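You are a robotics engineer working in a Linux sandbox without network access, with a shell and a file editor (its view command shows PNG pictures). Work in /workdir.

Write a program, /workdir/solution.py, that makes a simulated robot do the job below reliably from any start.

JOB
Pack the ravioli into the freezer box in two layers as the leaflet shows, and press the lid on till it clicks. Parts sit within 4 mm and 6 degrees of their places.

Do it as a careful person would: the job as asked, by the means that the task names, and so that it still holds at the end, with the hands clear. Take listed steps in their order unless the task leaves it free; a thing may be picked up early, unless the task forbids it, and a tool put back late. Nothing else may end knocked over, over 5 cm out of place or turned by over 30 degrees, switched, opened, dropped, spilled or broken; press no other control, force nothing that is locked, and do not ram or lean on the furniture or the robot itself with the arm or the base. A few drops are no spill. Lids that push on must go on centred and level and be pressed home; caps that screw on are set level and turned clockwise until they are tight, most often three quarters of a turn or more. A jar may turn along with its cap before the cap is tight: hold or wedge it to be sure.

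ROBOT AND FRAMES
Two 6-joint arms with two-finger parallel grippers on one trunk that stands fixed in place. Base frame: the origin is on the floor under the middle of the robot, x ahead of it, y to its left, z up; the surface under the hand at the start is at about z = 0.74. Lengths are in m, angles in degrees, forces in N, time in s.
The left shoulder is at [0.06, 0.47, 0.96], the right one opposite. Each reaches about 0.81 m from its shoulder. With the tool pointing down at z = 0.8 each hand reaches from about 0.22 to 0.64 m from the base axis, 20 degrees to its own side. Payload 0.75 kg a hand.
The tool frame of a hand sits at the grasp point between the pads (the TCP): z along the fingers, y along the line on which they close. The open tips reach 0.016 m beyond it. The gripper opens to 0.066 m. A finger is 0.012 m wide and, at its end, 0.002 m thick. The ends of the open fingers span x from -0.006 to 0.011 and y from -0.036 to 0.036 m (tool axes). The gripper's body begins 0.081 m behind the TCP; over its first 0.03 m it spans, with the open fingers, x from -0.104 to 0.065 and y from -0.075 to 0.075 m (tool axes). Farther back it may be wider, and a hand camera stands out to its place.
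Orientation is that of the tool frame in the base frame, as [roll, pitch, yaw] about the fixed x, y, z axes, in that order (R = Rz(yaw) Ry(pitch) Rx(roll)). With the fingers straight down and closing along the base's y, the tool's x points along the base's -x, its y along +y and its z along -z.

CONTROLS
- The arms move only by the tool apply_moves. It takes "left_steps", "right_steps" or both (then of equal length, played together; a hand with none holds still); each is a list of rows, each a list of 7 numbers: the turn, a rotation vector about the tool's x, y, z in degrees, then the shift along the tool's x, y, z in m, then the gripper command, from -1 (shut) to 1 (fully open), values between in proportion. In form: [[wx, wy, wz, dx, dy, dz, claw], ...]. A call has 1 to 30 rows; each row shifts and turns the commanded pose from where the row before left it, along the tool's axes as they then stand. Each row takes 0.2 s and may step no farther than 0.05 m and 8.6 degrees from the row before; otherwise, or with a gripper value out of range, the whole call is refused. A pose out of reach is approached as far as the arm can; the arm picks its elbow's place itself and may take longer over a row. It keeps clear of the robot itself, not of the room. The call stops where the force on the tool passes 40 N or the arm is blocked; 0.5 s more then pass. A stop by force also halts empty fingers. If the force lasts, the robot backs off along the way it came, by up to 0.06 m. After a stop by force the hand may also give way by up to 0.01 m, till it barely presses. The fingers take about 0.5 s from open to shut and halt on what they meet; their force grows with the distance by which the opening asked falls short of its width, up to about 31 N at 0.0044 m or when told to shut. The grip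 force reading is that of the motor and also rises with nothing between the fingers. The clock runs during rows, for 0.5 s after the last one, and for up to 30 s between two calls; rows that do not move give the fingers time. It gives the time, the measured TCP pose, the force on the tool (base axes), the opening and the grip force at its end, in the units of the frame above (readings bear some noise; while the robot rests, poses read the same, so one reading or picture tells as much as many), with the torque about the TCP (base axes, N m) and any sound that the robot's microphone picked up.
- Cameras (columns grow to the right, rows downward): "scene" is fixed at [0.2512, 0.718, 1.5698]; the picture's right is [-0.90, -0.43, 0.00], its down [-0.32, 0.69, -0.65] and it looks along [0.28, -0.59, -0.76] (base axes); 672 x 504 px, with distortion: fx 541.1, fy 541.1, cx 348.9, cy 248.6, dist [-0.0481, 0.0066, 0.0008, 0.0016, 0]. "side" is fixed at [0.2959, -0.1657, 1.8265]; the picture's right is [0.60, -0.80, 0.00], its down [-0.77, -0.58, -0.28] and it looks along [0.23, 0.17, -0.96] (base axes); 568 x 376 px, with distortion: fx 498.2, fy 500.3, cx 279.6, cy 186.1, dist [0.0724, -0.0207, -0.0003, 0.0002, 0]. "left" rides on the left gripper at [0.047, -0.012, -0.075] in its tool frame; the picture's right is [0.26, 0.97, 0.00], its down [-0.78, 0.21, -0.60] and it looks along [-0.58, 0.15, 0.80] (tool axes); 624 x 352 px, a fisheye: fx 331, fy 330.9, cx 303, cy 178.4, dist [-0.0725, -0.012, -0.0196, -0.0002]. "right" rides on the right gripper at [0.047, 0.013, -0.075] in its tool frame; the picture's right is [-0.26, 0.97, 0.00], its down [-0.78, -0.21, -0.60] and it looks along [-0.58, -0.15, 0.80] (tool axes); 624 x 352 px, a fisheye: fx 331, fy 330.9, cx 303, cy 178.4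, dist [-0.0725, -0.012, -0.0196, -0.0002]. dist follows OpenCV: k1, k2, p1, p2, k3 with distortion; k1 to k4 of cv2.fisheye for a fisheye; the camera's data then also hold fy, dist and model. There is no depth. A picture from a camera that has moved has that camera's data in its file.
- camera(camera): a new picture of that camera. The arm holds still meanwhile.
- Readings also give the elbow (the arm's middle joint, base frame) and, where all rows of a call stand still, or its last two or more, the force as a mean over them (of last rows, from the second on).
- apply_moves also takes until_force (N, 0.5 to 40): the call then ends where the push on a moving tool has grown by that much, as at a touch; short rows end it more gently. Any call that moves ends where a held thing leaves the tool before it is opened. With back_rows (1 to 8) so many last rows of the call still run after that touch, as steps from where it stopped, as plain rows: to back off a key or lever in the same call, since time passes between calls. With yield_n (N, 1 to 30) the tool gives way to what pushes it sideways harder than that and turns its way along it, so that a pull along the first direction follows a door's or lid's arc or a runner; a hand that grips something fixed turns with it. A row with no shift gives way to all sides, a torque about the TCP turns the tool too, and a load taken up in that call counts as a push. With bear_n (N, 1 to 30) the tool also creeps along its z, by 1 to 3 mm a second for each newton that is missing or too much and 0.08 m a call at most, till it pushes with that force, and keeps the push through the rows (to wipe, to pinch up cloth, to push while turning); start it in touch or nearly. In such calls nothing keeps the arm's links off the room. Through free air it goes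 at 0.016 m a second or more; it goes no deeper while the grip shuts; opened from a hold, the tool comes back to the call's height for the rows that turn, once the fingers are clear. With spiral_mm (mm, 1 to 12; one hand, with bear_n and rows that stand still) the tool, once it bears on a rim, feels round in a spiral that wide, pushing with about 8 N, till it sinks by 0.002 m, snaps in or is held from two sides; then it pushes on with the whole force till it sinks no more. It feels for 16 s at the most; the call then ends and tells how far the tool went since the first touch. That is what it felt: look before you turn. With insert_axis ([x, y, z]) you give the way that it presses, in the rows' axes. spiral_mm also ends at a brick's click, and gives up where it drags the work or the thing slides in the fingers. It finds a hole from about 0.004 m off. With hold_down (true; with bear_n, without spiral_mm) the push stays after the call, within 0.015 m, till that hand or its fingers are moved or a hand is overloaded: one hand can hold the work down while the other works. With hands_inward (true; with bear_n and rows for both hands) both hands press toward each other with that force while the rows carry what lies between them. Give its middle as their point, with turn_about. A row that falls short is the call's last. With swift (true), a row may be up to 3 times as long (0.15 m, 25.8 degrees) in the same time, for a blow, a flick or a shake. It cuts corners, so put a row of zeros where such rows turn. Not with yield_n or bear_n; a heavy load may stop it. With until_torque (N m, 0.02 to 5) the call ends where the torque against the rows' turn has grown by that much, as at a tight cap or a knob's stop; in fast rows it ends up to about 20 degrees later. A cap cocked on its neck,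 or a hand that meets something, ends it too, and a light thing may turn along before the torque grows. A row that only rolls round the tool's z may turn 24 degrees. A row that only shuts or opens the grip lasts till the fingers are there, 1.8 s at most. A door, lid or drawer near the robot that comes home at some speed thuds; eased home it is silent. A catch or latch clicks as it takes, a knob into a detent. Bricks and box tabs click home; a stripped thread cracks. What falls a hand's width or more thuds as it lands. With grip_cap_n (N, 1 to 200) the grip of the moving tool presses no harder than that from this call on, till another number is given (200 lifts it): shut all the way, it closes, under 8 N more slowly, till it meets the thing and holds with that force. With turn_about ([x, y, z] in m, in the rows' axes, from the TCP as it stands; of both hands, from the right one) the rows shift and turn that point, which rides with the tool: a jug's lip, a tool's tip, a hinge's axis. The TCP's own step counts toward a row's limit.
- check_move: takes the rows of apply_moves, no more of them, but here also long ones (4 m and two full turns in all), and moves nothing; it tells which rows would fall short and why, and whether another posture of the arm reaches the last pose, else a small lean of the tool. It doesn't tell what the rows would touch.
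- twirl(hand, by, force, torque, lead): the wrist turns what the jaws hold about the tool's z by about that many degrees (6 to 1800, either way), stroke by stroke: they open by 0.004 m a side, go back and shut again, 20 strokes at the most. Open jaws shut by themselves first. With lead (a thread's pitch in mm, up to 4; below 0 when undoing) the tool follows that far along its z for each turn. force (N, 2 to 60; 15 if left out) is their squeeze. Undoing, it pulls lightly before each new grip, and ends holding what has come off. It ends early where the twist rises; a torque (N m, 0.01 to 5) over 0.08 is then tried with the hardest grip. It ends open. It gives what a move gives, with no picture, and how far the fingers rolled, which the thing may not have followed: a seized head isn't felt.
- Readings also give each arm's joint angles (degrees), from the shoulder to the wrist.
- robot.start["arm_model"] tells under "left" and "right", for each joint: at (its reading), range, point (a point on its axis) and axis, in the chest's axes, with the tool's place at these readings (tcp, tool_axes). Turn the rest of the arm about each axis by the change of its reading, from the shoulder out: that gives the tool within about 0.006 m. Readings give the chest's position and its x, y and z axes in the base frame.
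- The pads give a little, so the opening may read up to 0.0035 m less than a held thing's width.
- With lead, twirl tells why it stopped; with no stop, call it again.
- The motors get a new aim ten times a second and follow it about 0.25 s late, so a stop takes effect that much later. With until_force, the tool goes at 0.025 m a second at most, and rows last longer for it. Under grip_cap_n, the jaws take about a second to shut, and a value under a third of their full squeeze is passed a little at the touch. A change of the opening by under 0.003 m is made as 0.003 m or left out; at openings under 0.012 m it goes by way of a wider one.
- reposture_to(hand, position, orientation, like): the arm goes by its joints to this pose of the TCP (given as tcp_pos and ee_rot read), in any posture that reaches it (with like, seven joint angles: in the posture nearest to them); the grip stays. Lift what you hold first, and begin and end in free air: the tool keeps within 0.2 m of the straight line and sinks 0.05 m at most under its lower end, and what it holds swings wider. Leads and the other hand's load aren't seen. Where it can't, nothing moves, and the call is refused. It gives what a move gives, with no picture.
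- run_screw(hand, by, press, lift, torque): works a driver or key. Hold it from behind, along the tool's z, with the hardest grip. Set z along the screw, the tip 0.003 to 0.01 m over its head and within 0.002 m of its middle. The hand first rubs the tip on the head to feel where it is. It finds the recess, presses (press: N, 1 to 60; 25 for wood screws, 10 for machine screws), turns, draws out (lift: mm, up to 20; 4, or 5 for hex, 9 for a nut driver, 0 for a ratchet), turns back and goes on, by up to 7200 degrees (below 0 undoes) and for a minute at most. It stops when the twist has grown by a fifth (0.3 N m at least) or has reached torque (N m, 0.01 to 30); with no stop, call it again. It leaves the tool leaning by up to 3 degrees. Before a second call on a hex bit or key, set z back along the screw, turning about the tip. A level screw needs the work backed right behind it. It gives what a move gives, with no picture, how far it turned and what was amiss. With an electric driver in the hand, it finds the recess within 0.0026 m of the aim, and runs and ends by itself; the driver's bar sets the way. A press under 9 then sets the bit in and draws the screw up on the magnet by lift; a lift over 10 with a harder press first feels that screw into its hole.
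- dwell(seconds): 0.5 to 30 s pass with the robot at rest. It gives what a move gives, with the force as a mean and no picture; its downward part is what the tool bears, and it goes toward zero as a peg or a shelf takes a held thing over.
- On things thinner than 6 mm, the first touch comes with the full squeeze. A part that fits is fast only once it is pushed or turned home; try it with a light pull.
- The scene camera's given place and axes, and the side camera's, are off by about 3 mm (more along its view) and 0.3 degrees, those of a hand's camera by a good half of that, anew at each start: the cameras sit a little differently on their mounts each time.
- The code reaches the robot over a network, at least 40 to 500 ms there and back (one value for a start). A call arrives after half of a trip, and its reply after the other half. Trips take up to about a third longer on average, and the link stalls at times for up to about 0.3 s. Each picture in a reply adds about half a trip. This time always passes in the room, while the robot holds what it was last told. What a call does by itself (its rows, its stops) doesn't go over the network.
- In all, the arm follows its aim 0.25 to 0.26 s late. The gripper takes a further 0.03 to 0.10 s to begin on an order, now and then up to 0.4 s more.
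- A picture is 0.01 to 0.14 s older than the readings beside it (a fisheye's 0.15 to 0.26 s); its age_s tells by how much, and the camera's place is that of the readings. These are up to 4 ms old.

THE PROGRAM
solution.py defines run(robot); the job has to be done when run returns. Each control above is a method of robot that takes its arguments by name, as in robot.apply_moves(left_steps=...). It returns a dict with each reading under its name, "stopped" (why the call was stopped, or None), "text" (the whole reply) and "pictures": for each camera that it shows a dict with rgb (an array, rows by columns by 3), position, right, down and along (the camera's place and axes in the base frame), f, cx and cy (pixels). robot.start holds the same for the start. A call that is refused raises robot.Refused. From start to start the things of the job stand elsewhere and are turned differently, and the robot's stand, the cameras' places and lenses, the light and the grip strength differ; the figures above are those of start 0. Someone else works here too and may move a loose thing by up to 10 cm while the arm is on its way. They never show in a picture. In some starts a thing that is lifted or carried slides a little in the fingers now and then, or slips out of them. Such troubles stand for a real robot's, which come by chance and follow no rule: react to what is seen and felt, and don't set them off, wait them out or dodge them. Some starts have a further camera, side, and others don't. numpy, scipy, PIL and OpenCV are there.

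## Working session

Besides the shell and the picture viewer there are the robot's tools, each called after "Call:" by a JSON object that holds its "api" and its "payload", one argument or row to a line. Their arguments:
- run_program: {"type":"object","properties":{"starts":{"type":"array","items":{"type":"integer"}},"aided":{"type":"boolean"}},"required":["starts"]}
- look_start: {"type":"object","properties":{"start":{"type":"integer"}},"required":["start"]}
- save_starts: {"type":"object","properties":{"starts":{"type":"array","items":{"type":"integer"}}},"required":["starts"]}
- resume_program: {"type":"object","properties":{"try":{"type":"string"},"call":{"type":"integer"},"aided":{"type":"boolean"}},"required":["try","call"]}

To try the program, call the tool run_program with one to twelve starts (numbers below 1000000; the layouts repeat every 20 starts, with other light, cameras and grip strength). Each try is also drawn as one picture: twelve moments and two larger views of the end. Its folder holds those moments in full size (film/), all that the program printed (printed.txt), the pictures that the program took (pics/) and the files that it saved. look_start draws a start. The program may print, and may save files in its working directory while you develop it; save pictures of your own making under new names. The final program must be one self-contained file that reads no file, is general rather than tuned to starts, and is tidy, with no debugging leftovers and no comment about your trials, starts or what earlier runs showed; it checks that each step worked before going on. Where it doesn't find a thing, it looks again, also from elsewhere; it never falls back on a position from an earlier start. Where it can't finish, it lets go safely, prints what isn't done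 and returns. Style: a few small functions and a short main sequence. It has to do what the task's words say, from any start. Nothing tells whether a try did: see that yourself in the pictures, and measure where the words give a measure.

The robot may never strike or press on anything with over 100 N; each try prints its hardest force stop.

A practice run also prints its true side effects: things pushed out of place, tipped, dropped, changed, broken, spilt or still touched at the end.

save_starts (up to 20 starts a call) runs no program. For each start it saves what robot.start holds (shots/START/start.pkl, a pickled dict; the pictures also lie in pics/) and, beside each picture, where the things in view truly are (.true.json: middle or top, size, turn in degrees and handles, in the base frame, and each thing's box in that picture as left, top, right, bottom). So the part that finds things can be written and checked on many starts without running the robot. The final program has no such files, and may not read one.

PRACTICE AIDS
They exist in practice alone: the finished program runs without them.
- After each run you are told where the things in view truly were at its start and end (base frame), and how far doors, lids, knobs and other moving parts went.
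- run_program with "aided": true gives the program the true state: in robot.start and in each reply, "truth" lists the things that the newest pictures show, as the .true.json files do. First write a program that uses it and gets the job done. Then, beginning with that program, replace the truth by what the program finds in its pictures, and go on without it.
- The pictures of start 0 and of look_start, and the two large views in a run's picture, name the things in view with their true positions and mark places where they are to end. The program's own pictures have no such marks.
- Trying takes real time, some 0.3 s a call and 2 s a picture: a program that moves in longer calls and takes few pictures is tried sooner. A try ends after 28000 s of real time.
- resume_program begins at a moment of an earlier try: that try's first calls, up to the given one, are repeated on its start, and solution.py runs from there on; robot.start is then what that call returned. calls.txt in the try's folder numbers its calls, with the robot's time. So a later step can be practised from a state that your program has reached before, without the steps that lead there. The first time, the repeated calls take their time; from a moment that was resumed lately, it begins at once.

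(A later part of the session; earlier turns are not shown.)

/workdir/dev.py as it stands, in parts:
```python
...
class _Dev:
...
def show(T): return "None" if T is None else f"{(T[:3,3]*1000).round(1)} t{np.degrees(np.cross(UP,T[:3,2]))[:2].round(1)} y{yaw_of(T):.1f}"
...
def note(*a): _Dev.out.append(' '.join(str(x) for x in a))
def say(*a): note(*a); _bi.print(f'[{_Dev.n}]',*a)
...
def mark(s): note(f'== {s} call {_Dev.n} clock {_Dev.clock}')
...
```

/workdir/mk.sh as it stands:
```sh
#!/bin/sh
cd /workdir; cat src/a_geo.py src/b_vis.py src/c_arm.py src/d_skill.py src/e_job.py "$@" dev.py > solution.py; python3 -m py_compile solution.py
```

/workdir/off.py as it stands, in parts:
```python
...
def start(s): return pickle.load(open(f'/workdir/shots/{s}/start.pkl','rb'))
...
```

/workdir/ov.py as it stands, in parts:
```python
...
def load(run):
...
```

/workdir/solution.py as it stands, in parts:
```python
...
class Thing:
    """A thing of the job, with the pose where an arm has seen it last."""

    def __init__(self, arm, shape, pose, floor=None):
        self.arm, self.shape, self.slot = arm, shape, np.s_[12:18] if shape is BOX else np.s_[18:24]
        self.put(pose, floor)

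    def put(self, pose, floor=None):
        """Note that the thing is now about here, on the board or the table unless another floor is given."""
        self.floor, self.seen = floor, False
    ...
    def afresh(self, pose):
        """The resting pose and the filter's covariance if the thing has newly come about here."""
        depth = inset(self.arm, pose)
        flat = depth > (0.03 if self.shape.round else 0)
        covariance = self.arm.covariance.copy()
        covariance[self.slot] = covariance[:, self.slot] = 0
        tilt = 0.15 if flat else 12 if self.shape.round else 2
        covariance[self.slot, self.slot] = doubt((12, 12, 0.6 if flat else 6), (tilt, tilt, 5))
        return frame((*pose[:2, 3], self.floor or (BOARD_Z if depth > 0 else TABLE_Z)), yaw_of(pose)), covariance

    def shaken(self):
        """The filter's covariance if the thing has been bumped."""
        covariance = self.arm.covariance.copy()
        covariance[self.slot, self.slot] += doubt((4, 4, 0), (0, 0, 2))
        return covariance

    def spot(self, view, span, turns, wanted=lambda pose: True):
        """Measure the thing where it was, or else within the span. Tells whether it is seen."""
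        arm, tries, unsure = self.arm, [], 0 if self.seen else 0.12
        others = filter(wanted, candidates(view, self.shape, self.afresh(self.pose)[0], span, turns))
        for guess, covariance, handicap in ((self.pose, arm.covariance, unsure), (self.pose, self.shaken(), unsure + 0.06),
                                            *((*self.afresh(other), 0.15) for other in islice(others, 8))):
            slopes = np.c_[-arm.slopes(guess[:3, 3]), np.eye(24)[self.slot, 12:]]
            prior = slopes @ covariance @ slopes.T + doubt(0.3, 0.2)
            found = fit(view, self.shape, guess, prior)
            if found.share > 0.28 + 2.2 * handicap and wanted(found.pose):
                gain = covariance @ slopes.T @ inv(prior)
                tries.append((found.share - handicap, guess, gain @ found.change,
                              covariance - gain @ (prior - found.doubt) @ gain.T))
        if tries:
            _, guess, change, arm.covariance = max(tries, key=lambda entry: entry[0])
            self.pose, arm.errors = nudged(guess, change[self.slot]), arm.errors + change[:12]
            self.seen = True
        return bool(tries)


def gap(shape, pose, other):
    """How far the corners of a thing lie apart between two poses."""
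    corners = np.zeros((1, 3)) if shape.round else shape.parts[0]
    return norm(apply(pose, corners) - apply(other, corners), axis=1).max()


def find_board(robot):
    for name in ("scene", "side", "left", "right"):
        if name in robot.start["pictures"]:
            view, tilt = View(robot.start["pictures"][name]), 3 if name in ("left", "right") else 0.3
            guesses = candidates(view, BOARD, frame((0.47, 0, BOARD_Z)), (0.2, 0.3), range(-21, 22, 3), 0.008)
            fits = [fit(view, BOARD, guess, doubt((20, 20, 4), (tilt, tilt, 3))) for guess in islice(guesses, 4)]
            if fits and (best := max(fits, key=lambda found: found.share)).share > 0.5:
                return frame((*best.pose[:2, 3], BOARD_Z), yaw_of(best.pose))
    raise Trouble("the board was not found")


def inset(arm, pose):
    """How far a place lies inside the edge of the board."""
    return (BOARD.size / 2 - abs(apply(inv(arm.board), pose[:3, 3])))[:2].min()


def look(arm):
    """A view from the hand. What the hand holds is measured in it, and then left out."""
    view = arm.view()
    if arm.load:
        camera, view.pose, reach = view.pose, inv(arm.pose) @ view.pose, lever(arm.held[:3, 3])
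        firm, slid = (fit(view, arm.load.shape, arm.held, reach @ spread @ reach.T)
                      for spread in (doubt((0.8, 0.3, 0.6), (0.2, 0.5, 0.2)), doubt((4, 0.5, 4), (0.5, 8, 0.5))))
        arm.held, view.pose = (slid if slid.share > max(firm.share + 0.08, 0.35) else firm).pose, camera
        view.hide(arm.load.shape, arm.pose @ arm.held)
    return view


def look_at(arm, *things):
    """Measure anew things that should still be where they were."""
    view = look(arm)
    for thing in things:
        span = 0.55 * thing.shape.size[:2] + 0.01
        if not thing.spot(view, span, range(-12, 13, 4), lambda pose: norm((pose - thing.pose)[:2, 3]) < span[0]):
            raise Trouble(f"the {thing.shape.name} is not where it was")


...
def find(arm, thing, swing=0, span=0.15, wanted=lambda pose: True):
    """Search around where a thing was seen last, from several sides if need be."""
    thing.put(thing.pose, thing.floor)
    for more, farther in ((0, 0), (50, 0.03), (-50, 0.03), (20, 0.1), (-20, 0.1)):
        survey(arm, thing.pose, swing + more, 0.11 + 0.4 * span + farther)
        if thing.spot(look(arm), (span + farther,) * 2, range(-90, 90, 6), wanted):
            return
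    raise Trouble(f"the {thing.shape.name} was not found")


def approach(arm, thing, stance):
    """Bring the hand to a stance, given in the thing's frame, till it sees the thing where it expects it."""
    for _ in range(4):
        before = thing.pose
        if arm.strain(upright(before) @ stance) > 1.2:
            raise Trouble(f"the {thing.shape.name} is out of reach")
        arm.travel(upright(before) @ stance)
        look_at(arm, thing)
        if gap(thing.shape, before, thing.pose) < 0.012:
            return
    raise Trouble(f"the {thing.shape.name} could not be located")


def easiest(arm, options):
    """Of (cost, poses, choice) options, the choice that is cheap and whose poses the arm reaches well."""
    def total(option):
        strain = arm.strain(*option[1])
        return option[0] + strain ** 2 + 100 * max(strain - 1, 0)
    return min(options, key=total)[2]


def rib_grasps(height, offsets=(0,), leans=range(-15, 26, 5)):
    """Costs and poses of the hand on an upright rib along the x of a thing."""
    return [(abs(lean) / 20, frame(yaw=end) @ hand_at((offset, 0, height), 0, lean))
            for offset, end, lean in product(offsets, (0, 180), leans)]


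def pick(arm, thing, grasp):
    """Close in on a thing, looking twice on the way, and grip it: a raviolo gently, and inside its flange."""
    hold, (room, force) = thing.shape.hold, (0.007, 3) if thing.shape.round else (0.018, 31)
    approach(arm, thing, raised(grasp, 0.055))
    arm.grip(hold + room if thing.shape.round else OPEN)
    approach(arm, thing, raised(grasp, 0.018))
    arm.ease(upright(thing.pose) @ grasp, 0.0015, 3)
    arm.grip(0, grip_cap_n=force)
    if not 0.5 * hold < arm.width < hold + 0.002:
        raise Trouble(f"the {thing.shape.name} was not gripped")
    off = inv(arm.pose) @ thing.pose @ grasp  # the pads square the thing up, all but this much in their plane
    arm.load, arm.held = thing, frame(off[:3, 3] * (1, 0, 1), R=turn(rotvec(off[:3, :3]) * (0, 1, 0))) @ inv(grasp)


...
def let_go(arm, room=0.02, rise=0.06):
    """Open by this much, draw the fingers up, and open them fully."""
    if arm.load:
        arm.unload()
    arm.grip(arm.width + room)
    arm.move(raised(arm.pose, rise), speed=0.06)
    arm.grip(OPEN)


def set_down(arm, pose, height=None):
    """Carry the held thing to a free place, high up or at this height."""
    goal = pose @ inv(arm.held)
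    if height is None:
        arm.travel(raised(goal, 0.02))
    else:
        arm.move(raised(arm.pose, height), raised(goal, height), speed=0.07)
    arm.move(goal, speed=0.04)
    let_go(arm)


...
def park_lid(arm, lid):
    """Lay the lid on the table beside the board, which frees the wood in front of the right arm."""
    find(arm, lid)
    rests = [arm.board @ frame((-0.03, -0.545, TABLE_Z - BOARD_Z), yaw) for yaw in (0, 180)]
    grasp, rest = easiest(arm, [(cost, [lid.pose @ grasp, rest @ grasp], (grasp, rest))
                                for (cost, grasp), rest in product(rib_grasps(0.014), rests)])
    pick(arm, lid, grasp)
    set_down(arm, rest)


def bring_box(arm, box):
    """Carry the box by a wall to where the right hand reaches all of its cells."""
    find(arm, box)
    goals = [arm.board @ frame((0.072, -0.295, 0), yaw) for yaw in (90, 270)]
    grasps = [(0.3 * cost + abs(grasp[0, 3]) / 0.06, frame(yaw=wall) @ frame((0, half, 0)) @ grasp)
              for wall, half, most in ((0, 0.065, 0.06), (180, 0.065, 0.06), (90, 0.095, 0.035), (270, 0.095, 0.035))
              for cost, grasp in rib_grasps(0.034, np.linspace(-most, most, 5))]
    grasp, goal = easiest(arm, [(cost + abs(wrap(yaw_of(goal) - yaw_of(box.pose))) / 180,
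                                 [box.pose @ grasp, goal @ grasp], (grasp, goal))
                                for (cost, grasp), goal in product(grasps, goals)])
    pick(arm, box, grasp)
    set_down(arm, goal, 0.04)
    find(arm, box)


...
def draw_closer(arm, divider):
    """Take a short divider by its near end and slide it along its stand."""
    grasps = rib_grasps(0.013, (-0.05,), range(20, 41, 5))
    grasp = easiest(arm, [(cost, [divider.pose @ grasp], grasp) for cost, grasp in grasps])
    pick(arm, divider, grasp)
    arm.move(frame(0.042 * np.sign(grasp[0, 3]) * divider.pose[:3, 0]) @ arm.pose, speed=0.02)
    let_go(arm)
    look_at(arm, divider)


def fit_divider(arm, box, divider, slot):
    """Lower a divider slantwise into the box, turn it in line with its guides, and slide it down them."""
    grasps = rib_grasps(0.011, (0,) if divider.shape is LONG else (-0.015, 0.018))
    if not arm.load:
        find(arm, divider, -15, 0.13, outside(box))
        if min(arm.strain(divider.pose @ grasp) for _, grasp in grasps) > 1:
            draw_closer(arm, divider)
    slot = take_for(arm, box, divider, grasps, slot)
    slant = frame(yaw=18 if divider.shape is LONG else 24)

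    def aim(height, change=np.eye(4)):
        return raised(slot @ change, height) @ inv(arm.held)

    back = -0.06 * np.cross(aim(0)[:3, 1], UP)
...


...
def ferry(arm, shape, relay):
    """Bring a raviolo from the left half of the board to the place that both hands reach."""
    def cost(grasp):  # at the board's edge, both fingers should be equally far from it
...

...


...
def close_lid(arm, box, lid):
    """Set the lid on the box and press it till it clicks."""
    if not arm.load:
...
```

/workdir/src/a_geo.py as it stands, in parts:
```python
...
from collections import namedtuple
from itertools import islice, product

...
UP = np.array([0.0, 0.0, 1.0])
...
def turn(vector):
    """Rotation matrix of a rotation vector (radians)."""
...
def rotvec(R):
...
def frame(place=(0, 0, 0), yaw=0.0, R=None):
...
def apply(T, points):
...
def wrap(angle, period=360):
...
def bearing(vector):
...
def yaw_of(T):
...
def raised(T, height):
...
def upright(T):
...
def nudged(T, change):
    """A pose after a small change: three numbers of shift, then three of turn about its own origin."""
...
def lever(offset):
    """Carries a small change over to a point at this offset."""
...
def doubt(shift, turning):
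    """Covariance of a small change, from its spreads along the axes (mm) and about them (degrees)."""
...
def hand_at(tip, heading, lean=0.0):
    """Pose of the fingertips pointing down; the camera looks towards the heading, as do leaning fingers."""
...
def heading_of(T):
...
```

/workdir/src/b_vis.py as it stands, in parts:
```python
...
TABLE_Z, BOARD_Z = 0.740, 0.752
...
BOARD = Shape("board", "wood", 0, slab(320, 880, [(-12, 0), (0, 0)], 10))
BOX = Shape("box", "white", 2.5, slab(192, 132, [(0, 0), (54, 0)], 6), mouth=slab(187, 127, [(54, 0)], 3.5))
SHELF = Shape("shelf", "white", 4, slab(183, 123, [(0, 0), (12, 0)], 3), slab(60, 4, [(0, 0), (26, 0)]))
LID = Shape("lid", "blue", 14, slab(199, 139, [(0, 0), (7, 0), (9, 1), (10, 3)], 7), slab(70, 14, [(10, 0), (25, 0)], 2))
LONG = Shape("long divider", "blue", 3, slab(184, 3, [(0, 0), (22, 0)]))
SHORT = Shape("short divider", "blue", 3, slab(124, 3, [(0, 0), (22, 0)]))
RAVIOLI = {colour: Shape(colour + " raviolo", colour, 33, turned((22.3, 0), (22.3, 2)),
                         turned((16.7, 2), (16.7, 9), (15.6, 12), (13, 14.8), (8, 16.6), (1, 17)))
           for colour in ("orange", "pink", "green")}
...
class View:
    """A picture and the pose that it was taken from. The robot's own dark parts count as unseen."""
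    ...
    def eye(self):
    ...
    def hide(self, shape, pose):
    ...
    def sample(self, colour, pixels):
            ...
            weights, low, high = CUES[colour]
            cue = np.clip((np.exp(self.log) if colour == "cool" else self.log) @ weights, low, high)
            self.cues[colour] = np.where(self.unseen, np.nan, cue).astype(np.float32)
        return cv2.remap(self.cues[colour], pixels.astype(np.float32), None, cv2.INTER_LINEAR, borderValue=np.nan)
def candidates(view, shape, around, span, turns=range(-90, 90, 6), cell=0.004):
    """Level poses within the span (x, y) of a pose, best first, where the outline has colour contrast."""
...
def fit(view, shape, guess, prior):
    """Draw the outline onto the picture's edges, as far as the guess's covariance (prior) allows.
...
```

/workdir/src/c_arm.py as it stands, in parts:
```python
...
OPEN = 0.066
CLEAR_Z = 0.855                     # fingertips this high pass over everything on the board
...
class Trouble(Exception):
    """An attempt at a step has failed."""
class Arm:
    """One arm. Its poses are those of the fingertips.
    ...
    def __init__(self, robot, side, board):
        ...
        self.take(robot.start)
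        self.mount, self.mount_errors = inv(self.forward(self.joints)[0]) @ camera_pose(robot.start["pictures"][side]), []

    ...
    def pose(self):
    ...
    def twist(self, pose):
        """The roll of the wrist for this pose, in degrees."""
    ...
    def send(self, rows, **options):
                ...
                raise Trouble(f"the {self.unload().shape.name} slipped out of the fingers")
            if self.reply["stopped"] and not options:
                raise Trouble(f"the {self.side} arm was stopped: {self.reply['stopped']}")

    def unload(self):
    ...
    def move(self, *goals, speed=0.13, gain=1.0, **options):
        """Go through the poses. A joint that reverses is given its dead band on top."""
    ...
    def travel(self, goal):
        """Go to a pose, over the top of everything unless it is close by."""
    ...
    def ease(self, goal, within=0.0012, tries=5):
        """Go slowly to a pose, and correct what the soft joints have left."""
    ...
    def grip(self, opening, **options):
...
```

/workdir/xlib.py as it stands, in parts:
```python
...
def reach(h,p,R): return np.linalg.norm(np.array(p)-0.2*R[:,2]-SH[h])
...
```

```bash
cd /workdir && cp -r src old/src3 && python3 - <<'EOF'
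p='src/b_vis.py'; s=open(p).read()
s=s.replace('''            cue = np.clip((np.exp(self.log) if colour == "cool" else self.log) @ weights, low, high)
            self.cues[colour] = np.where(self.unseen, np.nan, cue).astype(np.float32)''','''            cue = (np.exp(self.log) if colour == "cool" else self.log) @ weights
            cue = np.minimum(cue, 0.8 - cue) if colour == "white" else cue  # white is neither warm nor blue
            self.cues[colour] = np.where(self.unseen, np.nan, np.clip(cue, low, high)).astype(np.float32)''')
open(p,'w').write(s)

p='src/c_arm.py'; s=open(p).read()
s=s.replace('''            if self.reply["stopped"] and not options:
                raise Trouble(f"the {self.side} arm was stopped: {self.reply['stopped']}")
''','''            if self.reply["stopped"] and not options:
                raise Trouble(f"the {self.side} arm met something")
''')
open(p,'w').write(s)
EOF
cat > src/d_skill.py <<'EOF'
# ---------------------------------------------------------------- finding, taking and setting down

class Thing:
    """A thing of the job, with the pose where an arm has seen it last."""

    def __init__(self, arm, shape, pose):
        self.arm, self.shape, self.slot = arm, shape, np.s_[12:18] if shape is BOX else np.s_[18:24]
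        self.put(pose)

    def floor(self, pose):
        return BOARD_Z if inset(self.arm, pose) > 0 else TABLE_Z

    def may_be_at(self, pose):
        return True

    def put(self, pose):
        """Note that the thing is now about here."""
        self.seen = False
        self.pose, self.arm.covariance = self.afresh(pose)

    def afresh(self, pose):
        """The resting pose and the filter's covariance if the thing has newly come about here."""
        flat = inset(self.arm, pose) > (0.03 if self.shape.round else 0)
        covariance = self.arm.covariance.copy()
        covariance[self.slot] = covariance[:, self.slot] = 0
        tilt = 0.15 if flat else 12 if self.shape.round else 2
        covariance[self.slot, self.slot] = doubt((12, 12, 0.6 if flat else 6), (tilt, tilt, 5))
        return frame((*pose[:2, 3], self.floor(pose)), yaw_of(pose)), covariance

    def shaken(self):
        """The filter's covariance if the thing has been bumped."""
        covariance = self.arm.covariance.copy()
        covariance[self.slot, self.slot] += doubt((4, 4, 0), (0, 0, 2))
        return covariance

    def spot(self, view, span, turns):
        """Measure the thing where it was, or else within the span. Tells whether it is seen."""
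        arm, tries, unsure = self.arm, [], 0 if self.seen else 0.12
        others = filter(self.may_be_at, candidates(view, self.shape, self.afresh(self.pose)[0], span, turns))
        for guess, covariance, handicap in chain([(self.pose, arm.covariance, unsure), (self.pose, self.shaken(), unsure + 0.06)],
                                                 ((*self.afresh(other), 0.15) for other in islice(others, 8))):
            slopes = np.c_[-arm.slopes(guess[:3, 3]), np.eye(24)[self.slot, 12:]]
            prior = slopes @ covariance @ slopes.T + doubt(0.3, 0.2)
            found = fit(view, self.shape, guess, prior)
            likely = found.change[:3] @ inv(prior[:3, :3]) @ found.change[:3] < 16 and self.may_be_at(found.pose)
            if likely and found.share > 0.28 + 2.2 * handicap and norm((found.pose - self.pose)[:2, 3]) < 1.3 * span[0]:
                gain = covariance @ slopes.T @ inv(prior)
                tries.append((found.share - handicap, guess, gain @ found.change,
                              covariance - gain @ (prior - found.doubt) @ gain.T))
                if tries[-1][0] > 0.72:
                    break
        if tries:
            _, guess, change, arm.covariance = max(tries, key=lambda entry: entry[0])
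            self.pose, self.seen, arm.errors = nudged(guess, change[self.slot]), True, arm.errors + change[:12]
        return bool(tries)


class Part(Thing):
    """A thing that has its place in or on the box."""

    def __init__(self, shape, pose, box, place):
        self.box, self.place = box, place
        super().__init__(box.arm, shape, pose)

    def inside(self, pose):
        return (abs(apply(inv(self.box.pose), pose[:3, 3])) < BOX.size / 2)[:2].all()

    def floor(self, pose):
        return self.box.pose[2, 3] + self.place[2, 3] if self.inside(pose) else super().floor(pose)

    def may_be_at(self, pose):
        """What lies elsewhere in the box is packed already."""
        return not self.inside(pose) or norm((pose - self.pose)[:2, 3]) < 0.028

    def is_home(self, pose, within=0.003):
        off = inv(self.box.pose @ self.place) @ pose
        note("misfit", self.shape.name, show(off))
        askew = not self.shape.round and abs(wrap(yaw_of(off), 180)) > 4
        return norm(off[:2, 3]) < within and abs(off[2, 3]) < 0.003 and norm(off[:2, 2]) < 0.06 and not askew


def gap(shape, pose, other):
    """How far the corners of a thing lie apart between two poses."""
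    corners = np.zeros((1, 3)) if shape.round else shape.parts[0]
    return norm(apply(pose, corners) - apply(other, corners), axis=1).max()


def find_board(robot):
    for name in ("scene", "side", "left", "right"):
        if name in robot.start["pictures"]:
            view, tilt = View(robot.start["pictures"][name]), 3 if name in ("left", "right") else 0.3
            guesses = candidates(view, BOARD, frame((0.47, 0, BOARD_Z)), (0.2, 0.3), range(-21, 22, 3), 0.008)
            fits = [fit(view, BOARD, guess, doubt((20, 20, 4), (tilt, tilt, 3))) for guess in islice(guesses, 4)]
            if fits and (best := max(fits, key=lambda found: found.share)).share > 0.5:
                return frame((*best.pose[:2, 3], BOARD_Z), yaw_of(best.pose))
    raise Trouble("the board was not found")


def inset(arm, pose):
    """How far a place lies inside the edge of the board."""
    return (BOARD.size / 2 - abs(apply(inv(arm.board), pose[:3, 3])))[:2].min()


def look(arm):
    """A view from the hand. What the hand holds is measured in it, and then left out."""
    view = arm.view()
    if arm.load:
        camera, view.pose, reach = view.pose, inv(arm.pose) @ view.pose, lever(arm.held[:3, 3])
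        firm, slid = (fit(view, arm.load.shape, arm.held, reach @ spread @ reach.T)
                      for spread in (doubt((0.8, 0.3, 0.6), (0.2, 0.5, 0.2)), doubt((4, 0.5, 4), (0.5, 8, 0.5))))
        arm.held, view.pose = (slid if slid.share > max(firm.share + 0.08, 0.35) else firm).pose, camera
        view.hide(arm.load.shape, arm.pose @ arm.held)
    return view


def look_at(arm, *things):
    """Measure anew things that should still be where they were."""
    view = look(arm)
    for thing in things:
        if not thing.spot(view, 0.55 * thing.shape.size[:2] + 0.01, range(-12, 13, 4)):
            raise Trouble(f"the {thing.shape.name} is not where it was")


def survey(arm, place, swing=0, distance=0.17):
    """Go where the hand's camera overlooks a place: ahead of it, or beside a broad thing that it holds."""
    quarter, line = (-90, (-0.3, 1.1, 0.8)) if arm.load and arm.load.shape.broad else (0, (-0.42, 0, 0.9))
    sight = hand_at((0, 0, 0), bearing(place[:3, 3] - arm.shoulder) + quarter + swing)
    arm.travel(frame(place[:3, 3] - distance * sight[:3, :3] @ line) @ sight)


def find(arm, thing, span=0.15, again=True):
    """Search around where a thing was seen last, from several sides if need be."""
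    if again:
        thing.put(thing.pose)
    for swing, farther in ((0, 0), (45, 0.03), (-45, 0.03), (20, 0.1), (-20, 0.1)):
        survey(arm, thing.pose, swing, 0.11 + 0.4 * span + farther)
        if thing.spot(look(arm), (span + farther,) * 2, range(-90, 90, 6)):
            return
    raise Trouble(f"the {thing.shape.name} was not found")


def approach(arm, thing, stance):
    """Bring the hand to a stance, given in the thing's frame, till it sees the thing where it expects it."""
    for _ in range(4):
        before = thing.pose
        if arm.strain(upright(before) @ stance) > 1.2:
            raise Trouble(f"the {thing.shape.name} is out of reach")
        arm.travel(upright(before) @ stance)
        look_at(arm, thing)
        if gap(thing.shape, before, thing.pose) < 0.012:
            return
    raise Trouble(f"the {thing.shape.name} could not be located")


def easiest(arm, options):
    """Of (cost, poses, choice) options, the choice that is cheap and whose poses the arm reaches well."""
    def total(option):
        strain = arm.strain(*option[1])
        return option[0] + strain ** 2 + 100 * max(strain - 1, 0)
    return min(options, key=total)[2]


def rib_grasps(height, offsets=(0,), leans=range(-15, 31, 5)):
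    """Costs and poses of the hand on an upright rib along the x of a thing."""
    return [(abs(lean) / 20, frame(yaw=end) @ hand_at((offset, 0, height), 0, lean))
            for offset, end, lean in product(offsets, (0, 180), leans)]


def pick(arm, thing, grasp):
    """Close in on a thing, looking twice on the way, and grip it: a raviolo gently, and inside its flange."""
    approach(arm, thing, raised(grasp, 0.055))
    if thing.shape.round:
        arm.grip(0.04)
    approach(arm, thing, raised(grasp, 0.018))
    arm.ease(upright(thing.pose) @ grasp, 0.0015, 3)
    arm.grip(0, grip_cap_n=3 if thing.shape.round else 31)
    if not 0.5 * thing.shape.hold < arm.width < thing.shape.hold + 0.002:
        raise Trouble(f"the {thing.shape.name} was not gripped")
    off = inv(arm.pose) @ thing.pose @ grasp  # the pads square the thing up, all but this much in their plane
    arm.load, arm.held = thing, frame(off[:3, 3] * (1, 0, 1), R=turn(rotvec(off[:3, :3]) * (0, 1, 0))) @ inv(grasp)


def lift(arm):
    arm.move(raised(arm.pose, 0.03), speed=0.04)
    look(arm)


def let_go(arm, room=0.02, rise=0.06):
    """Open by this much, draw the fingers up, and open them fully."""
    if arm.load:
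        arm.unload()
    arm.grip(arm.width + room)
    arm.move(raised(arm.pose, rise), speed=0.06)
    arm.grip(OPEN)


def set_down(arm, pose, height=None):
    """Carry the held thing to a free place, high up or at this height."""
    goal = pose @ inv(arm.held)
    if height is None:
        arm.travel(raised(goal, 0.02))
    else:
        arm.move(raised(arm.pose, height), raised(goal, height), speed=0.07)
    arm.move(goal, speed=0.04)
    let_go(arm)


EOF
cat > src/e_job.py <<'EOF'
# ---------------------------------------------------------------- the steps of the job

FLOOR, SHELF_REST, SHELF_FLOOR, LID_REST, RIM = 0.004, 0.026, 0.029, 0.047, 0.054  # heights in the box
LEAN = -17  # leaning back like this, the fingers fit into a cell


def park_lid(arm, lid):
    """Lay the lid on the table beside the board, which frees the wood in front of the right arm."""
    rests = [arm.board @ frame((-0.03, -0.545, TABLE_Z - BOARD_Z), yaw) for yaw in (0, 180)]
    if not arm.load:
        find(arm, lid)
        pick(arm, lid, easiest(arm, [(cost, [lid.pose @ grasp, rest @ grasp], grasp)
                                     for (cost, grasp), rest in product(rib_grasps(0.014), rests)]))
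    set_down(arm, easiest(arm, [(0, [rest @ inv(arm.held)], rest) for rest in rests]))


def bring_box(arm, box):
    """Carry the box by a wall to where the right hand reaches all of its cells."""
    goals = [arm.board @ frame((0.072, -0.295, 0), yaw) for yaw in (90, 270)]
    grasps = [(0.3 * cost + abs(grasp[0, 3]) / 0.06, frame(yaw=wall) @ frame((0, half, 0)) @ grasp)
              for wall, half, most in ((0, 0.065, 0.06), (180, 0.065, 0.06), (90, 0.095, 0.035), (270, 0.095, 0.035))
              for cost, grasp in rib_grasps(0.034, np.linspace(-most, most, 5), range(-15, 26, 5))]
    if not arm.load:
        find(arm, box)
        pick(arm, box, easiest(arm, [(cost + abs(wrap(yaw_of(goal) - yaw_of(box.pose))) / 180, [box.pose @ grasp, goal @ grasp], grasp)
                                     for (cost, grasp), goal in product(grasps, goals)]))
    goal = easiest(arm, [(abs(wrap(yaw_of(goal) - yaw_of(box.pose))) / 180, [goal @ inv(arm.held)], goal) for goal in goals])
    set_down(arm, goal, 0.04)
    find(arm, box)
    if norm((goal - box.pose)[:2, 3]) > 0.025:
        raise Trouble("the box did not arrive")


def take(arm, part, grasps):
    """Have a part in hand so that the hand also reaches its place. Gives that place, either way round."""
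    box, places = part.box, [part.place @ frame(yaw=yaw) for yaw in (0, 180)]
    if not arm.load:
        pick(arm, part, easiest(arm, [(cost, [part.pose @ grasp, box.pose @ place @ grasp], grasp)
                                      for (cost, grasp), place in product(grasps, places)]))
        lift(arm)
    if part.shape.broad:
        find(arm, box, again=False)
    hands = [box.pose @ place @ inv(arm.held) for place in places]
    return easiest(arm, [(abs(arm.twist(hand) - arm.twist(arm.pose)) / 360, [hand], place) for hand, place in zip(hands, places)])


def lower(arm, goal):
    """Go down to where the held part rests, giving up at a push."""
    arm.move(goal, speed=0.02, until_force=12)
    if (arm.pose - goal)[2, 3] > 0.004:
        raise Trouble(f"the {arm.load.shape.name} does not go down")


def release(arm, part, room, rise, within=0.003):
    """Leave a part in its place, and see that it sits right."""
    let_go(arm, room, rise)
    look_at(arm, part.box, part)
    if not part.is_home(part.pose, within):
        raise Trouble(f"the {part.shape.name} is off its place")


def draw_closer(arm, divider):
    """Take a short divider by its near end and slide it along its stand."""
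    grasp = easiest(arm, [(cost, [divider.pose @ grasp], grasp) for cost, grasp in rib_grasps(0.013, (-0.05,), range(20, 41, 5))])
    pick(arm, divider, grasp)
    arm.move(frame(0.044 * np.sign(grasp[0, 3]) * divider.pose[:3, 0]) @ arm.pose, speed=0.02)
    let_go(arm)
    look_at(arm, divider)


def fit_divider(arm, divider):
    """Lower a divider slantwise into the box, turn it in line with its guides, and slide it down them."""
    box, grasps = divider.box, rib_grasps(0.011, (0,) if divider.shape is LONG else (-0.015, 0.018))
    if not arm.load:
        find(arm, divider, 0.13)
        if divider.is_home(divider.pose, 0.0035):
            return
        if min(arm.strain(divider.pose @ grasp) for _, grasp in grasps) > 1:
            draw_closer(arm, divider)
    slot, slant = take(arm, divider, grasps), frame(yaw=18 if divider.shape is LONG else 24)

    def aim(height, change=np.eye(4)):
        return raised(slot @ change, height) @ inv(arm.held)

    approach(arm, box, frame(-0.06 * np.cross(aim(0)[:3, 1], UP)) @ aim(0.07))
    approach(arm, box, aim(0.06, slant))
    arm.ease(box.pose @ aim(0.055, slant), 0.002)
    arm.move(box.pose @ aim(0.034, slant), box.pose @ aim(0.032), speed=0.04)
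    look_at(arm, box)
    arm.ease(box.pose @ aim(0.026))
    lower(arm, box.pose @ aim(0))
    release(arm, divider, 0.012, 0.07, 0.0035)


def dome_grasp(arm, raviolo, headings, leans, cost=lambda hand: 0):
    """The easiest pose of the hand on a raviolo's dome."""
    hands = [hand_at(raviolo.pose[:3, 3] + UP * 0.0073, heading, lean) for heading, lean in product(headings, leans)]
    return inv(upright(raviolo.pose)) @ easiest(arm, [(cost(hand), [hand], hand) for hand in hands])


def resting(arm, place, heading, lean):
    """The pose of the hand that has the lowest edge of the held raviolo at the height of a place."""
    hand = hand_at((0, 0, 0), heading, lean)
    return frame(place - (hand @ arm.held)[:3, 3] + UP * 0.023 * norm((hand @ arm.held)[:2, 2])) @ hand


def stock(arm):
    """The middle of the left half of the board, where the ravioli lie."""
    return arm.board @ frame((0.03, 0.31, 0))


def ferry(arm, shape, relay):
    """Bring a raviolo from the left half of the board to the place that both hands reach."""
    def awkward(hand):  # at the board's edge, both fingers should be equally far from it
        depths = np.clip([inset(arm, hand @ frame((0, side, 0))) for side in (-0.035, 0.035)], -0.02, 0.02)
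        return abs(depths[0] - depths[1]) / 0.01 + abs(hand[2, 0] + 0.3) / 0.3 + abs(arm.twist(hand)) / 90

    if not arm.load:
        raviolo = Thing(arm, shape, stock(arm))
        find(arm, raviolo, 0.3)
        approach(arm, raviolo, raised(dome_grasp(arm, raviolo, [bearing(raviolo.pose[:3, 3] - arm.shoulder)], [30]), 0.07) @ frame((0.02, 0, 0)))
        pick(arm, raviolo, dome_grasp(arm, raviolo, range(0, 360, 10), range(0, 31, 5), awkward))
        lift(arm)
    hands = [resting(arm, relay + UP * 0.001, bearing(relay - arm.shoulder) + swing, lean)
             for swing, lean in product((-15, 0, 15), range(0, 36, 3))]
    goal = easiest(arm, [(6 * norm((hand @ arm.held)[:2, 2]), [hand], hand) for hand in hands])
    arm.travel(raised(goal, 0.02))
    arm.move(goal, speed=0.04)
    let_go(arm, 0.02, 0.04)
    survey(arm, stock(arm), 0, 0.23)


def cell_heading(arm, box, cell):
    """The heading, in the box's frame, at which a hand that leans back is clear of a cell's walls."""
    corner = abs(cell[0]) > 0.031
    inward, swings = bearing(-np.sign(cell) * (corner, 1, 0)), range(-9, 10, 3) if corner else range(-30, 31, 5)
    return easiest(arm, [(abs(swing) / 30, [box.pose @ hand_at(cell, inward + swing, LEAN)], inward + swing) for swing in swings])


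def lay_raviolo(arm, raviolo):
    """Put a raviolo into its cell."""
    box, cell = raviolo.box, raviolo.place[:3, 3]
    heading, (drop, room) = cell_heading(arm, box, cell), (0.0035, 0.007) if cell[2] < SHELF_REST else (0.001, 0.014)

    def aim(height):
        return resting(arm, cell + UP * height, heading, LEAN)

    if not arm.load:
        walled = [cell_heading(arm, box, apply(inv(box.pose), raviolo.pose[:3, 3])) + yaw_of(box.pose)]
        pick(arm, raviolo, dome_grasp(arm, raviolo, walled if raviolo.inside(raviolo.pose) else range(0, 360, 10), [LEAN],
                                      lambda hand: abs(wrap(heading_of(hand) - heading - yaw_of(box.pose))) / 360))
        lift(arm)
    approach(arm, box, aim(0.062 - cell[2]))
    arm.move(box.pose @ aim(drop + 0.02), speed=0.04)
    arm.ease(box.pose @ aim(drop), tries=2)
    note("at", show(frame(-cell) @ inv(box.pose) @ arm.pose @ arm.held))
    release(arm, raviolo, room, 0.065, 0.0023)


def pack_raviolo(left, right, raviolo):
    """Fetch a raviolo with the left hand, unless the right one has it within reach, and lay it."""
    spots = apply(left.board, [(-0.125, 0, 0), (-0.08, -0.078, 0), (-0.08, 0.078, 0)])  # where the dividers stood
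    relay = min(spots, key=lambda spot: max(norm(spot - arm.shoulder) for arm in (left, right)))

    def beyond():
        return right.strain(upright(raviolo.pose) @ dome_grasp(right, raviolo, range(0, 360, 10), [LEAN])) > 1

    if not right.load and not beyond():
        find(right, raviolo)
        if raviolo.is_home(raviolo.pose, 0.0023):
            return
    if not right.load and beyond():
        survey(right, raviolo.box.pose)
        ferry(left, raviolo.shape, relay)
        raviolo.put(frame(relay))
    lay_raviolo(right, raviolo)


def fit_shelf(arm, shelf):
    """Dip a corner of the shelf into the box, nestle it into the box's corner, level it, centre it and lower it."""
    if not arm.load:
        find(arm, shelf, 0.13)
        if shelf.is_home(shelf.pose):
            return
    place = take(arm, shelf, rib_grasps(0.011))
    place = shelf.box.pose @ place
    corner = np.sign(apply(inv(place), arm.shoulder)) * (1, 1, 0)
    pivot = corner * SHELF.size / 2

    def aim(height, outward=0.0, tilt=0.0):
        tilted = frame(pivot + outward * corner, R=turn(tilt * np.cross(UP, corner) * np.radians((7, 5, 0)))) @ frame(-pivot)
        return raised(place @ tilted, height - SHELF_REST) @ inv(arm.held)

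    arm.travel(aim(RIM + 0.02, -0.003, 1))
    look(arm)
    arm.ease(aim(RIM + 0.005, -0.003, 1), 0.002, 3)
    lower(arm, aim(RIM - 0.009, -0.003, 1))
    arm.move(aim(RIM - 0.009, 0.005, 1), aim(RIM - 0.009, 0.005), speed=0.02)
    place = frame((*(arm.pose @ arm.held)[:2, 3], place[2, 3]), R=place[:3, :3])
    arm.move(aim(SHELF_REST + 0.008, -0.001), speed=0.02, until_force=12)
    arm.ease(aim(SHELF_REST + 0.005, -0.002), tries=2)
    lower(arm, aim(SHELF_REST, -0.002))
    release(arm, shelf, 0.012, 0.09)


def close_lid(arm, lid):
    """Set the lid on the box and press it till it clicks."""
    if not arm.load:
        find(arm, lid, 0.13)
    place = take(arm, lid, rib_grasps(0.014, leans=(-5, 0, 5)))
    place = lid.box.pose @ place

    def aim(height):
        return raised(place, height) @ inv(arm.held)

    arm.travel(aim(0.03))
    look(arm)
    arm.ease(aim(0.011), 0.001)
    lid.is_home(arm.pose @ arm.held)
    arm.move(aim(-0.002), speed=0.02, until_force=6)
    lid.is_home(arm.pose @ arm.held)
    look(arm)
    down = [float(v) for v in arm.pose[:3, :3].T @ -UP]
    for force in (5, 10, 15, 20, 26, 2):
        arm.send(np.zeros((15, 6)), bear_n=force, insert_axis=down)
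        note(force, [line for line in arm.reply["text"].split("\n") if not line.startswith(("left", "chest", "right_j", "right_e"))])
        lid.is_home(arm.pose @ arm.held)
    look(arm)
    let_go(arm, 0.02, 0.06)
    find(arm, lid)
    lid.is_home(lid.pose)


EOF
cat > src/f_main.py <<'EOF'
# ---------------------------------------------------------------- the job

def plan(left, right):
    """The box, and the steps in their order, each as (what it is, function, arguments)."""
    def on_board(x, y):
        return right.board @ frame((x, y, 0), 90)

    def layer(height, length, width, middle, corners):
        ravioli = [Part(RAVIOLI[corners if x else middle], stock(left), box, frame((x, y, height)))
                   for x, y in product((-length, 0, length), (-width, width))]
        return [(raviolo.shape.name, pack_raviolo, left, right, raviolo) for raviolo in ravioli]

    box = Thing(right, BOX, on_board(0.04, 0))
    lid = Part(LID, on_board(0.06, -0.26), box, frame(UP * LID_REST))
    shelf = Part(SHELF, on_board(-0.07, -0.26), box, frame(UP * SHELF_REST))
    dividers = [Part(LONG, on_board(-0.125, 0), box, frame(UP * FLOOR)),
                *(Part(SHORT, on_board(-0.08, side * 0.078), box, frame((side * 0.031, 0, FLOOR), 90)) for side in (-1, 1))]
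    return box, [("room for the box", park_lid, right, lid), ("box", bring_box, right, box),
                 *((divider.shape.name, fit_divider, right, divider) for divider in dividers),
                 *layer(FLOOR, 0.062, 0.032, "orange", "orange"),
                 ("shelf", fit_shelf, right, shelf),
                 *layer(SHELF_FLOOR, 0.0613, 0.0312, "pink", "green"),
                 ("lid", close_lid, right, lid)]


def regroup(arms, box):
    """After a trouble: get the hands up and clear, and see where the box is."""
    for arm in arms:
        if arm.load and arm.pose[2, 3] < CLEAR_Z:
            arm.move(raised(arm.pose, CLEAR_Z - arm.pose[2, 3]), speed=0.05)
        elif not arm.load and (arm.claw < 1 or arm.pose[2, 3] < CLEAR_Z - 0.03):
            let_go(arm, 0.005, max(CLEAR_Z - arm.pose[2, 3], 0.01))
    if box.arm.load is not box:
        find(box.arm, box)


def attempt(arms, box, step, *arguments):
    for tries_left in reversed(range(7)):
        try:
            if tries_left < 6:
                regroup(arms, box)
            return step(*arguments)
        except Trouble as trouble:
            say("TROUBLE", trouble)
            if not tries_left:
                raise


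def run(robot):
    board = find_board(robot)
    arms = left, right = Arm(robot, "left", board), Arm(robot, "right", board)
    survey(left, stock(left), 0, 0.23)
    box, steps = plan(left, right)
    for name, *step in steps:
        if wanted(name):
            attempt(arms, box, *step)
            mark(name)
            if name in ("shelf", "lid"): inbox()


EOF
cat > e.py <<'EOF'
def wanted(name): return name in ('room for the box','box','lid')
EOF
cat >> dev.py <<'EOF'
def inbox():
    T=_Dev.truth or []; B=[t for t in T if t['name']=='freezer box']
    if not B: return
    b=frame(np.array(B[0]['centre'])-UP*0.027,B[0]['yaw'])
    for t in T:
        p=apply(inv(b),t['centre'])
        if (abs(p[:2])<(0.1,0.07)).all() and t is not B[0]: note('   INBOX',t['name'],(p*1000).round(1),'tilt',t['tilt'])
EOF
sed -i 's#src/e_job.py#src/e_job.py src/f_main.py#' mk.sh; sed -i 's/from itertools import islice, product/from itertools import chain, islice, product/' src/a_geo.py; ./mk.sh e.py
```

```text
(no output)
```

Call:
{"api": "run_program", "payload": {
  "starts": [1,2,4],
  "aided": true
}}

```text
start 1: the program ran to its end; ended at 124 s after 62 calls; force stops 0; side effects: none; picture: runs/015_start1/film.png
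truly, at the start (base frame, m): freezer box middle [0.526, -0.02, 0.779], turned 21.0 degrees; long divider middle [0.345, 0.003, 0.763], turned -90.0 degrees; short divider middle [0.39, 0.081, 0.763], turned -90.0 degrees; short divider middle [0.389, -0.075, 0.763], turned -90.0 degrees; box shelf middle [0.391, -0.257, 0.765], turned -88.0 degrees; orange raviolo middle [0.511, 0.399, 0.761], turned -1.0 degrees; orange raviolo middle [0.359, 0.395, 0.761], turned -35.0 degrees; orange raviolo middle [0.676, 0.429, 0.749], turned -26.0 degrees; orange raviolo middle [0.58, 0.17, 0.761], turned 118.0 degrees; orange raviolo middle [0.398, 0.263, 0.761], turned 140.0 degrees; orange raviolo middle [0.578, 0.367, 0.761], turned 5.0 degrees; green raviolo middle [0.295, 0.254, 0.756], turned 89.0 degrees; pink raviolo middle [0.47, 0.176, 0.761], turned 28.0 degrees; green raviolo middle [0.596, 0.25, 0.761], turned -51.0 degrees; green raviolo middle [0.331, 0.148, 0.761], turned 110.0 degrees; pink raviolo middle [0.505, 0.274, 0.761], turned -133.0 degrees
truly, at the end (base frame, m): freezer box middle [0.55, -0.291, 0.779], turned 91.0 degrees; long divider middle [0.345, 0.003, 0.763], turned -90.0 degrees; short divider middle [0.39, 0.081, 0.763], turned -90.0 degrees; short divider middle [0.389, -0.075, 0.763], turned -90.0 degrees; box shelf middle [0.391, -0.257, 0.765], turned -88.0 degrees; orange raviolo middle [0.511, 0.399, 0.761], turned -1.0 degrees; orange raviolo middle [0.359, 0.395, 0.761], turned -35.0 degrees; orange raviolo middle [0.676, 0.429, 0.749], turned -26.0 degrees; orange raviolo middle [0.58, 0.17, 0.761], turned 118.0 degrees; orange raviolo middle [0.398, 0.263, 0.761], turned 140.0 degrees; orange raviolo middle [0.578,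 0.367, 0.761], turned 5.0 degrees; green raviolo middle [0.294, 0.254, 0.756], turned 89.0 degrees; pink raviolo middle [0.47, 0.176, 0.761], turned 28.0 degrees; green raviolo middle [0.596, 0.25, 0.761], turned -51.0 degrees; green raviolo middle [0.331, 0.148, 0.761], turned 110.0 degrees; pink raviolo middle [0.505, 0.274, 0.761], turned -133.0 degrees
[54]    !! call 54 heard: snap
[62] END clock 123.3

start 2: the program ran to its end; ended at 138 s after 69 calls; force stops 0; side effects: none; picture: runs/015_start2/film.png
truly, at the start (base frame, m): freezer box middle [0.438, -0.049, 0.779], turned 87.0 degrees; long divider middle [0.293, -0.041, 0.763], turned -90.0 degrees; short divider middle [0.338, 0.037, 0.763], turned -90.0 degrees; short divider middle [0.337, -0.119, 0.763], turned -90.0 degrees; box shelf middle [0.338, -0.301, 0.765], turned -88.0 degrees; orange raviolo middle [0.284, 0.29, 0.761], turned -52.0 degrees; orange raviolo middle [0.396, 0.219, 0.761], turned -78.0 degrees; orange raviolo middle [0.498, 0.381, 0.761], turned -103.0 degrees; orange raviolo middle [0.543, 0.128, 0.761], turned -29.0 degrees; orange raviolo middle [0.468, 0.282, 0.761], turned -66.0 degrees; orange raviolo middle [0.542, 0.278, 0.761], turned -29.0 degrees; green raviolo middle [0.388, 0.289, 0.761], turned 13.0 degrees; pink raviolo middle [0.298, 0.147, 0.761], turned 87.0 degrees; green raviolo middle [0.544, 0.206, 0.761], turned -51.0 degrees; green raviolo middle [0.469, 0.153, 0.761], turned 94.0 degrees; pink raviolo middle [0.343, 0.409, 0.757], turned -31.0 degrees
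truly, at the end (base frame, m): freezer box middle [0.484, -0.34, 0.779], turned 89.0 degrees; long divider middle [0.293, -0.041, 0.763], turned -90.0 degrees; short divider middle [0.338, 0.037, 0.763], turned -90.0 degrees; short divider middle [0.337, -0.119, 0.763], turned -90.0 degrees; box shelf middle [0.338, -0.301, 0.765], turned -88.0 degrees; orange raviolo middle [0.284, 0.29, 0.761], turned -52.0 degrees; orange raviolo middle [0.396, 0.219, 0.761], turned -78.0 degrees; orange raviolo middle [0.498, 0.381, 0.761], turned -103.0 degrees; orange raviolo middle [0.543, 0.128, 0.761], turned -29.0 degrees; orange raviolo middle [0.468, 0.282, 0.761], turned -66.0 degrees; orange raviolo middle [0.542, 0.278, 0.761], turned -29.0 degrees; green raviolo middle [0.388, 0.289, 0.761], turned 13.0 degrees; pink raviolo middle [0.299, 0.147, 0.761], turned 87.0 degrees; green raviolo middle [0.544, 0.206, 0.761], turned -51.0 degrees; green raviolo middle [0.469, 0.153, 0.761], turned 94.0 degrees; pink raviolo middle [0.343, 0.409, 0.757], turned -31.0 degrees
[56]    !! call 56 stopped: stopped in row 4 (right hand): the force on the tool changed by as much as was asked; the commanded pose now lies on the row's lin
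[61]    !! call 61 heard: snap
[69] END clock 137.5

start 4: the program ran to its end; ended at 125 s after 67 calls; force stops 0; side effects: none; picture: runs/015_start4/film.png
truly, at the start (base frame, m): freezer box middle [0.525, -0.05, 0.779], turned -90.0 degrees; long divider middle [0.35, -0.05, 0.763], turned -90.0 degrees; short divider middle [0.395, 0.028, 0.763], turned -90.0 degrees; short divider middle [0.395, -0.128, 0.763], turned -90.0 degrees; box shelf middle [0.355, -0.302, 0.765], turned -96.0 degrees; orange raviolo middle [0.366, 0.396, 0.758], turned -66.0 degrees; orange raviolo middle [0.352, 0.224, 0.761], turned -7.0 degrees; orange raviolo middle [0.536, 0.384, 0.761], turned 26.0 degrees; orange raviolo middle [0.6, 0.12, 0.761], turned -29.0 degrees; orange raviolo middle [0.369, 0.292, 0.761], turned 82.0 degrees; orange raviolo middle [0.627, 0.355, 0.761], turned 79.0 degrees; green raviolo middle [0.513, 0.267, 0.761], turned -178.0 degrees; pink raviolo middle [0.382, 0.149, 0.761], turned 136.0 degrees; green raviolo middle [0.6, 0.198, 0.761], turned -51.0 degrees; green raviolo middle [0.483, 0.105, 0.761], turned 59.0 degrees; pink raviolo middle [0.442, 0.264, 0.761], turned 60.0 degrees
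truly, at the end (base frame, m): freezer box middle [0.547, -0.344, 0.779], turned -89.0 degrees; long divider middle [0.35, -0.05, 0.763], turned -90.0 degrees; short divider middle [0.395, 0.028, 0.763], turned -90.0 degrees; short divider middle [0.395, -0.128, 0.763], turned -90.0 degrees; box shelf middle [0.355, -0.302, 0.765], turned -96.0 degrees; orange raviolo middle [0.366, 0.397, 0.758], turned -67.0 degrees; orange raviolo middle [0.352, 0.224, 0.761], turned -7.0 degrees; orange raviolo middle [0.536, 0.384, 0.761], turned 26.0 degrees; orange raviolo middle [0.6, 0.12, 0.761], turned -29.0 degrees; orange raviolo middle [0.369, 0.292, 0.761], turned 82.0 degrees; orange raviolo middle [0.627, 0.355, 0.761], turned 79.0 degrees; green raviolo middle [0.513, 0.267, 0.761], turned -178.0 degrees; pink raviolo middle [0.382, 0.149, 0.761], turned 136.0 degrees; green raviolo middle [0.6, 0.198, 0.761], turned -51.0 degrees; green raviolo middle [0.483, 0.105, 0.761], turned 59.0 degrees; pink raviolo middle [0.442, 0.264, 0.761], turned 60.0 degrees
[54]    !! call 54 stopped: stopped in row 4 (right hand): the force on the tool changed by as much as was asked; the commanded pose now lies on the row's lin
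[67] END clock 124.7
```

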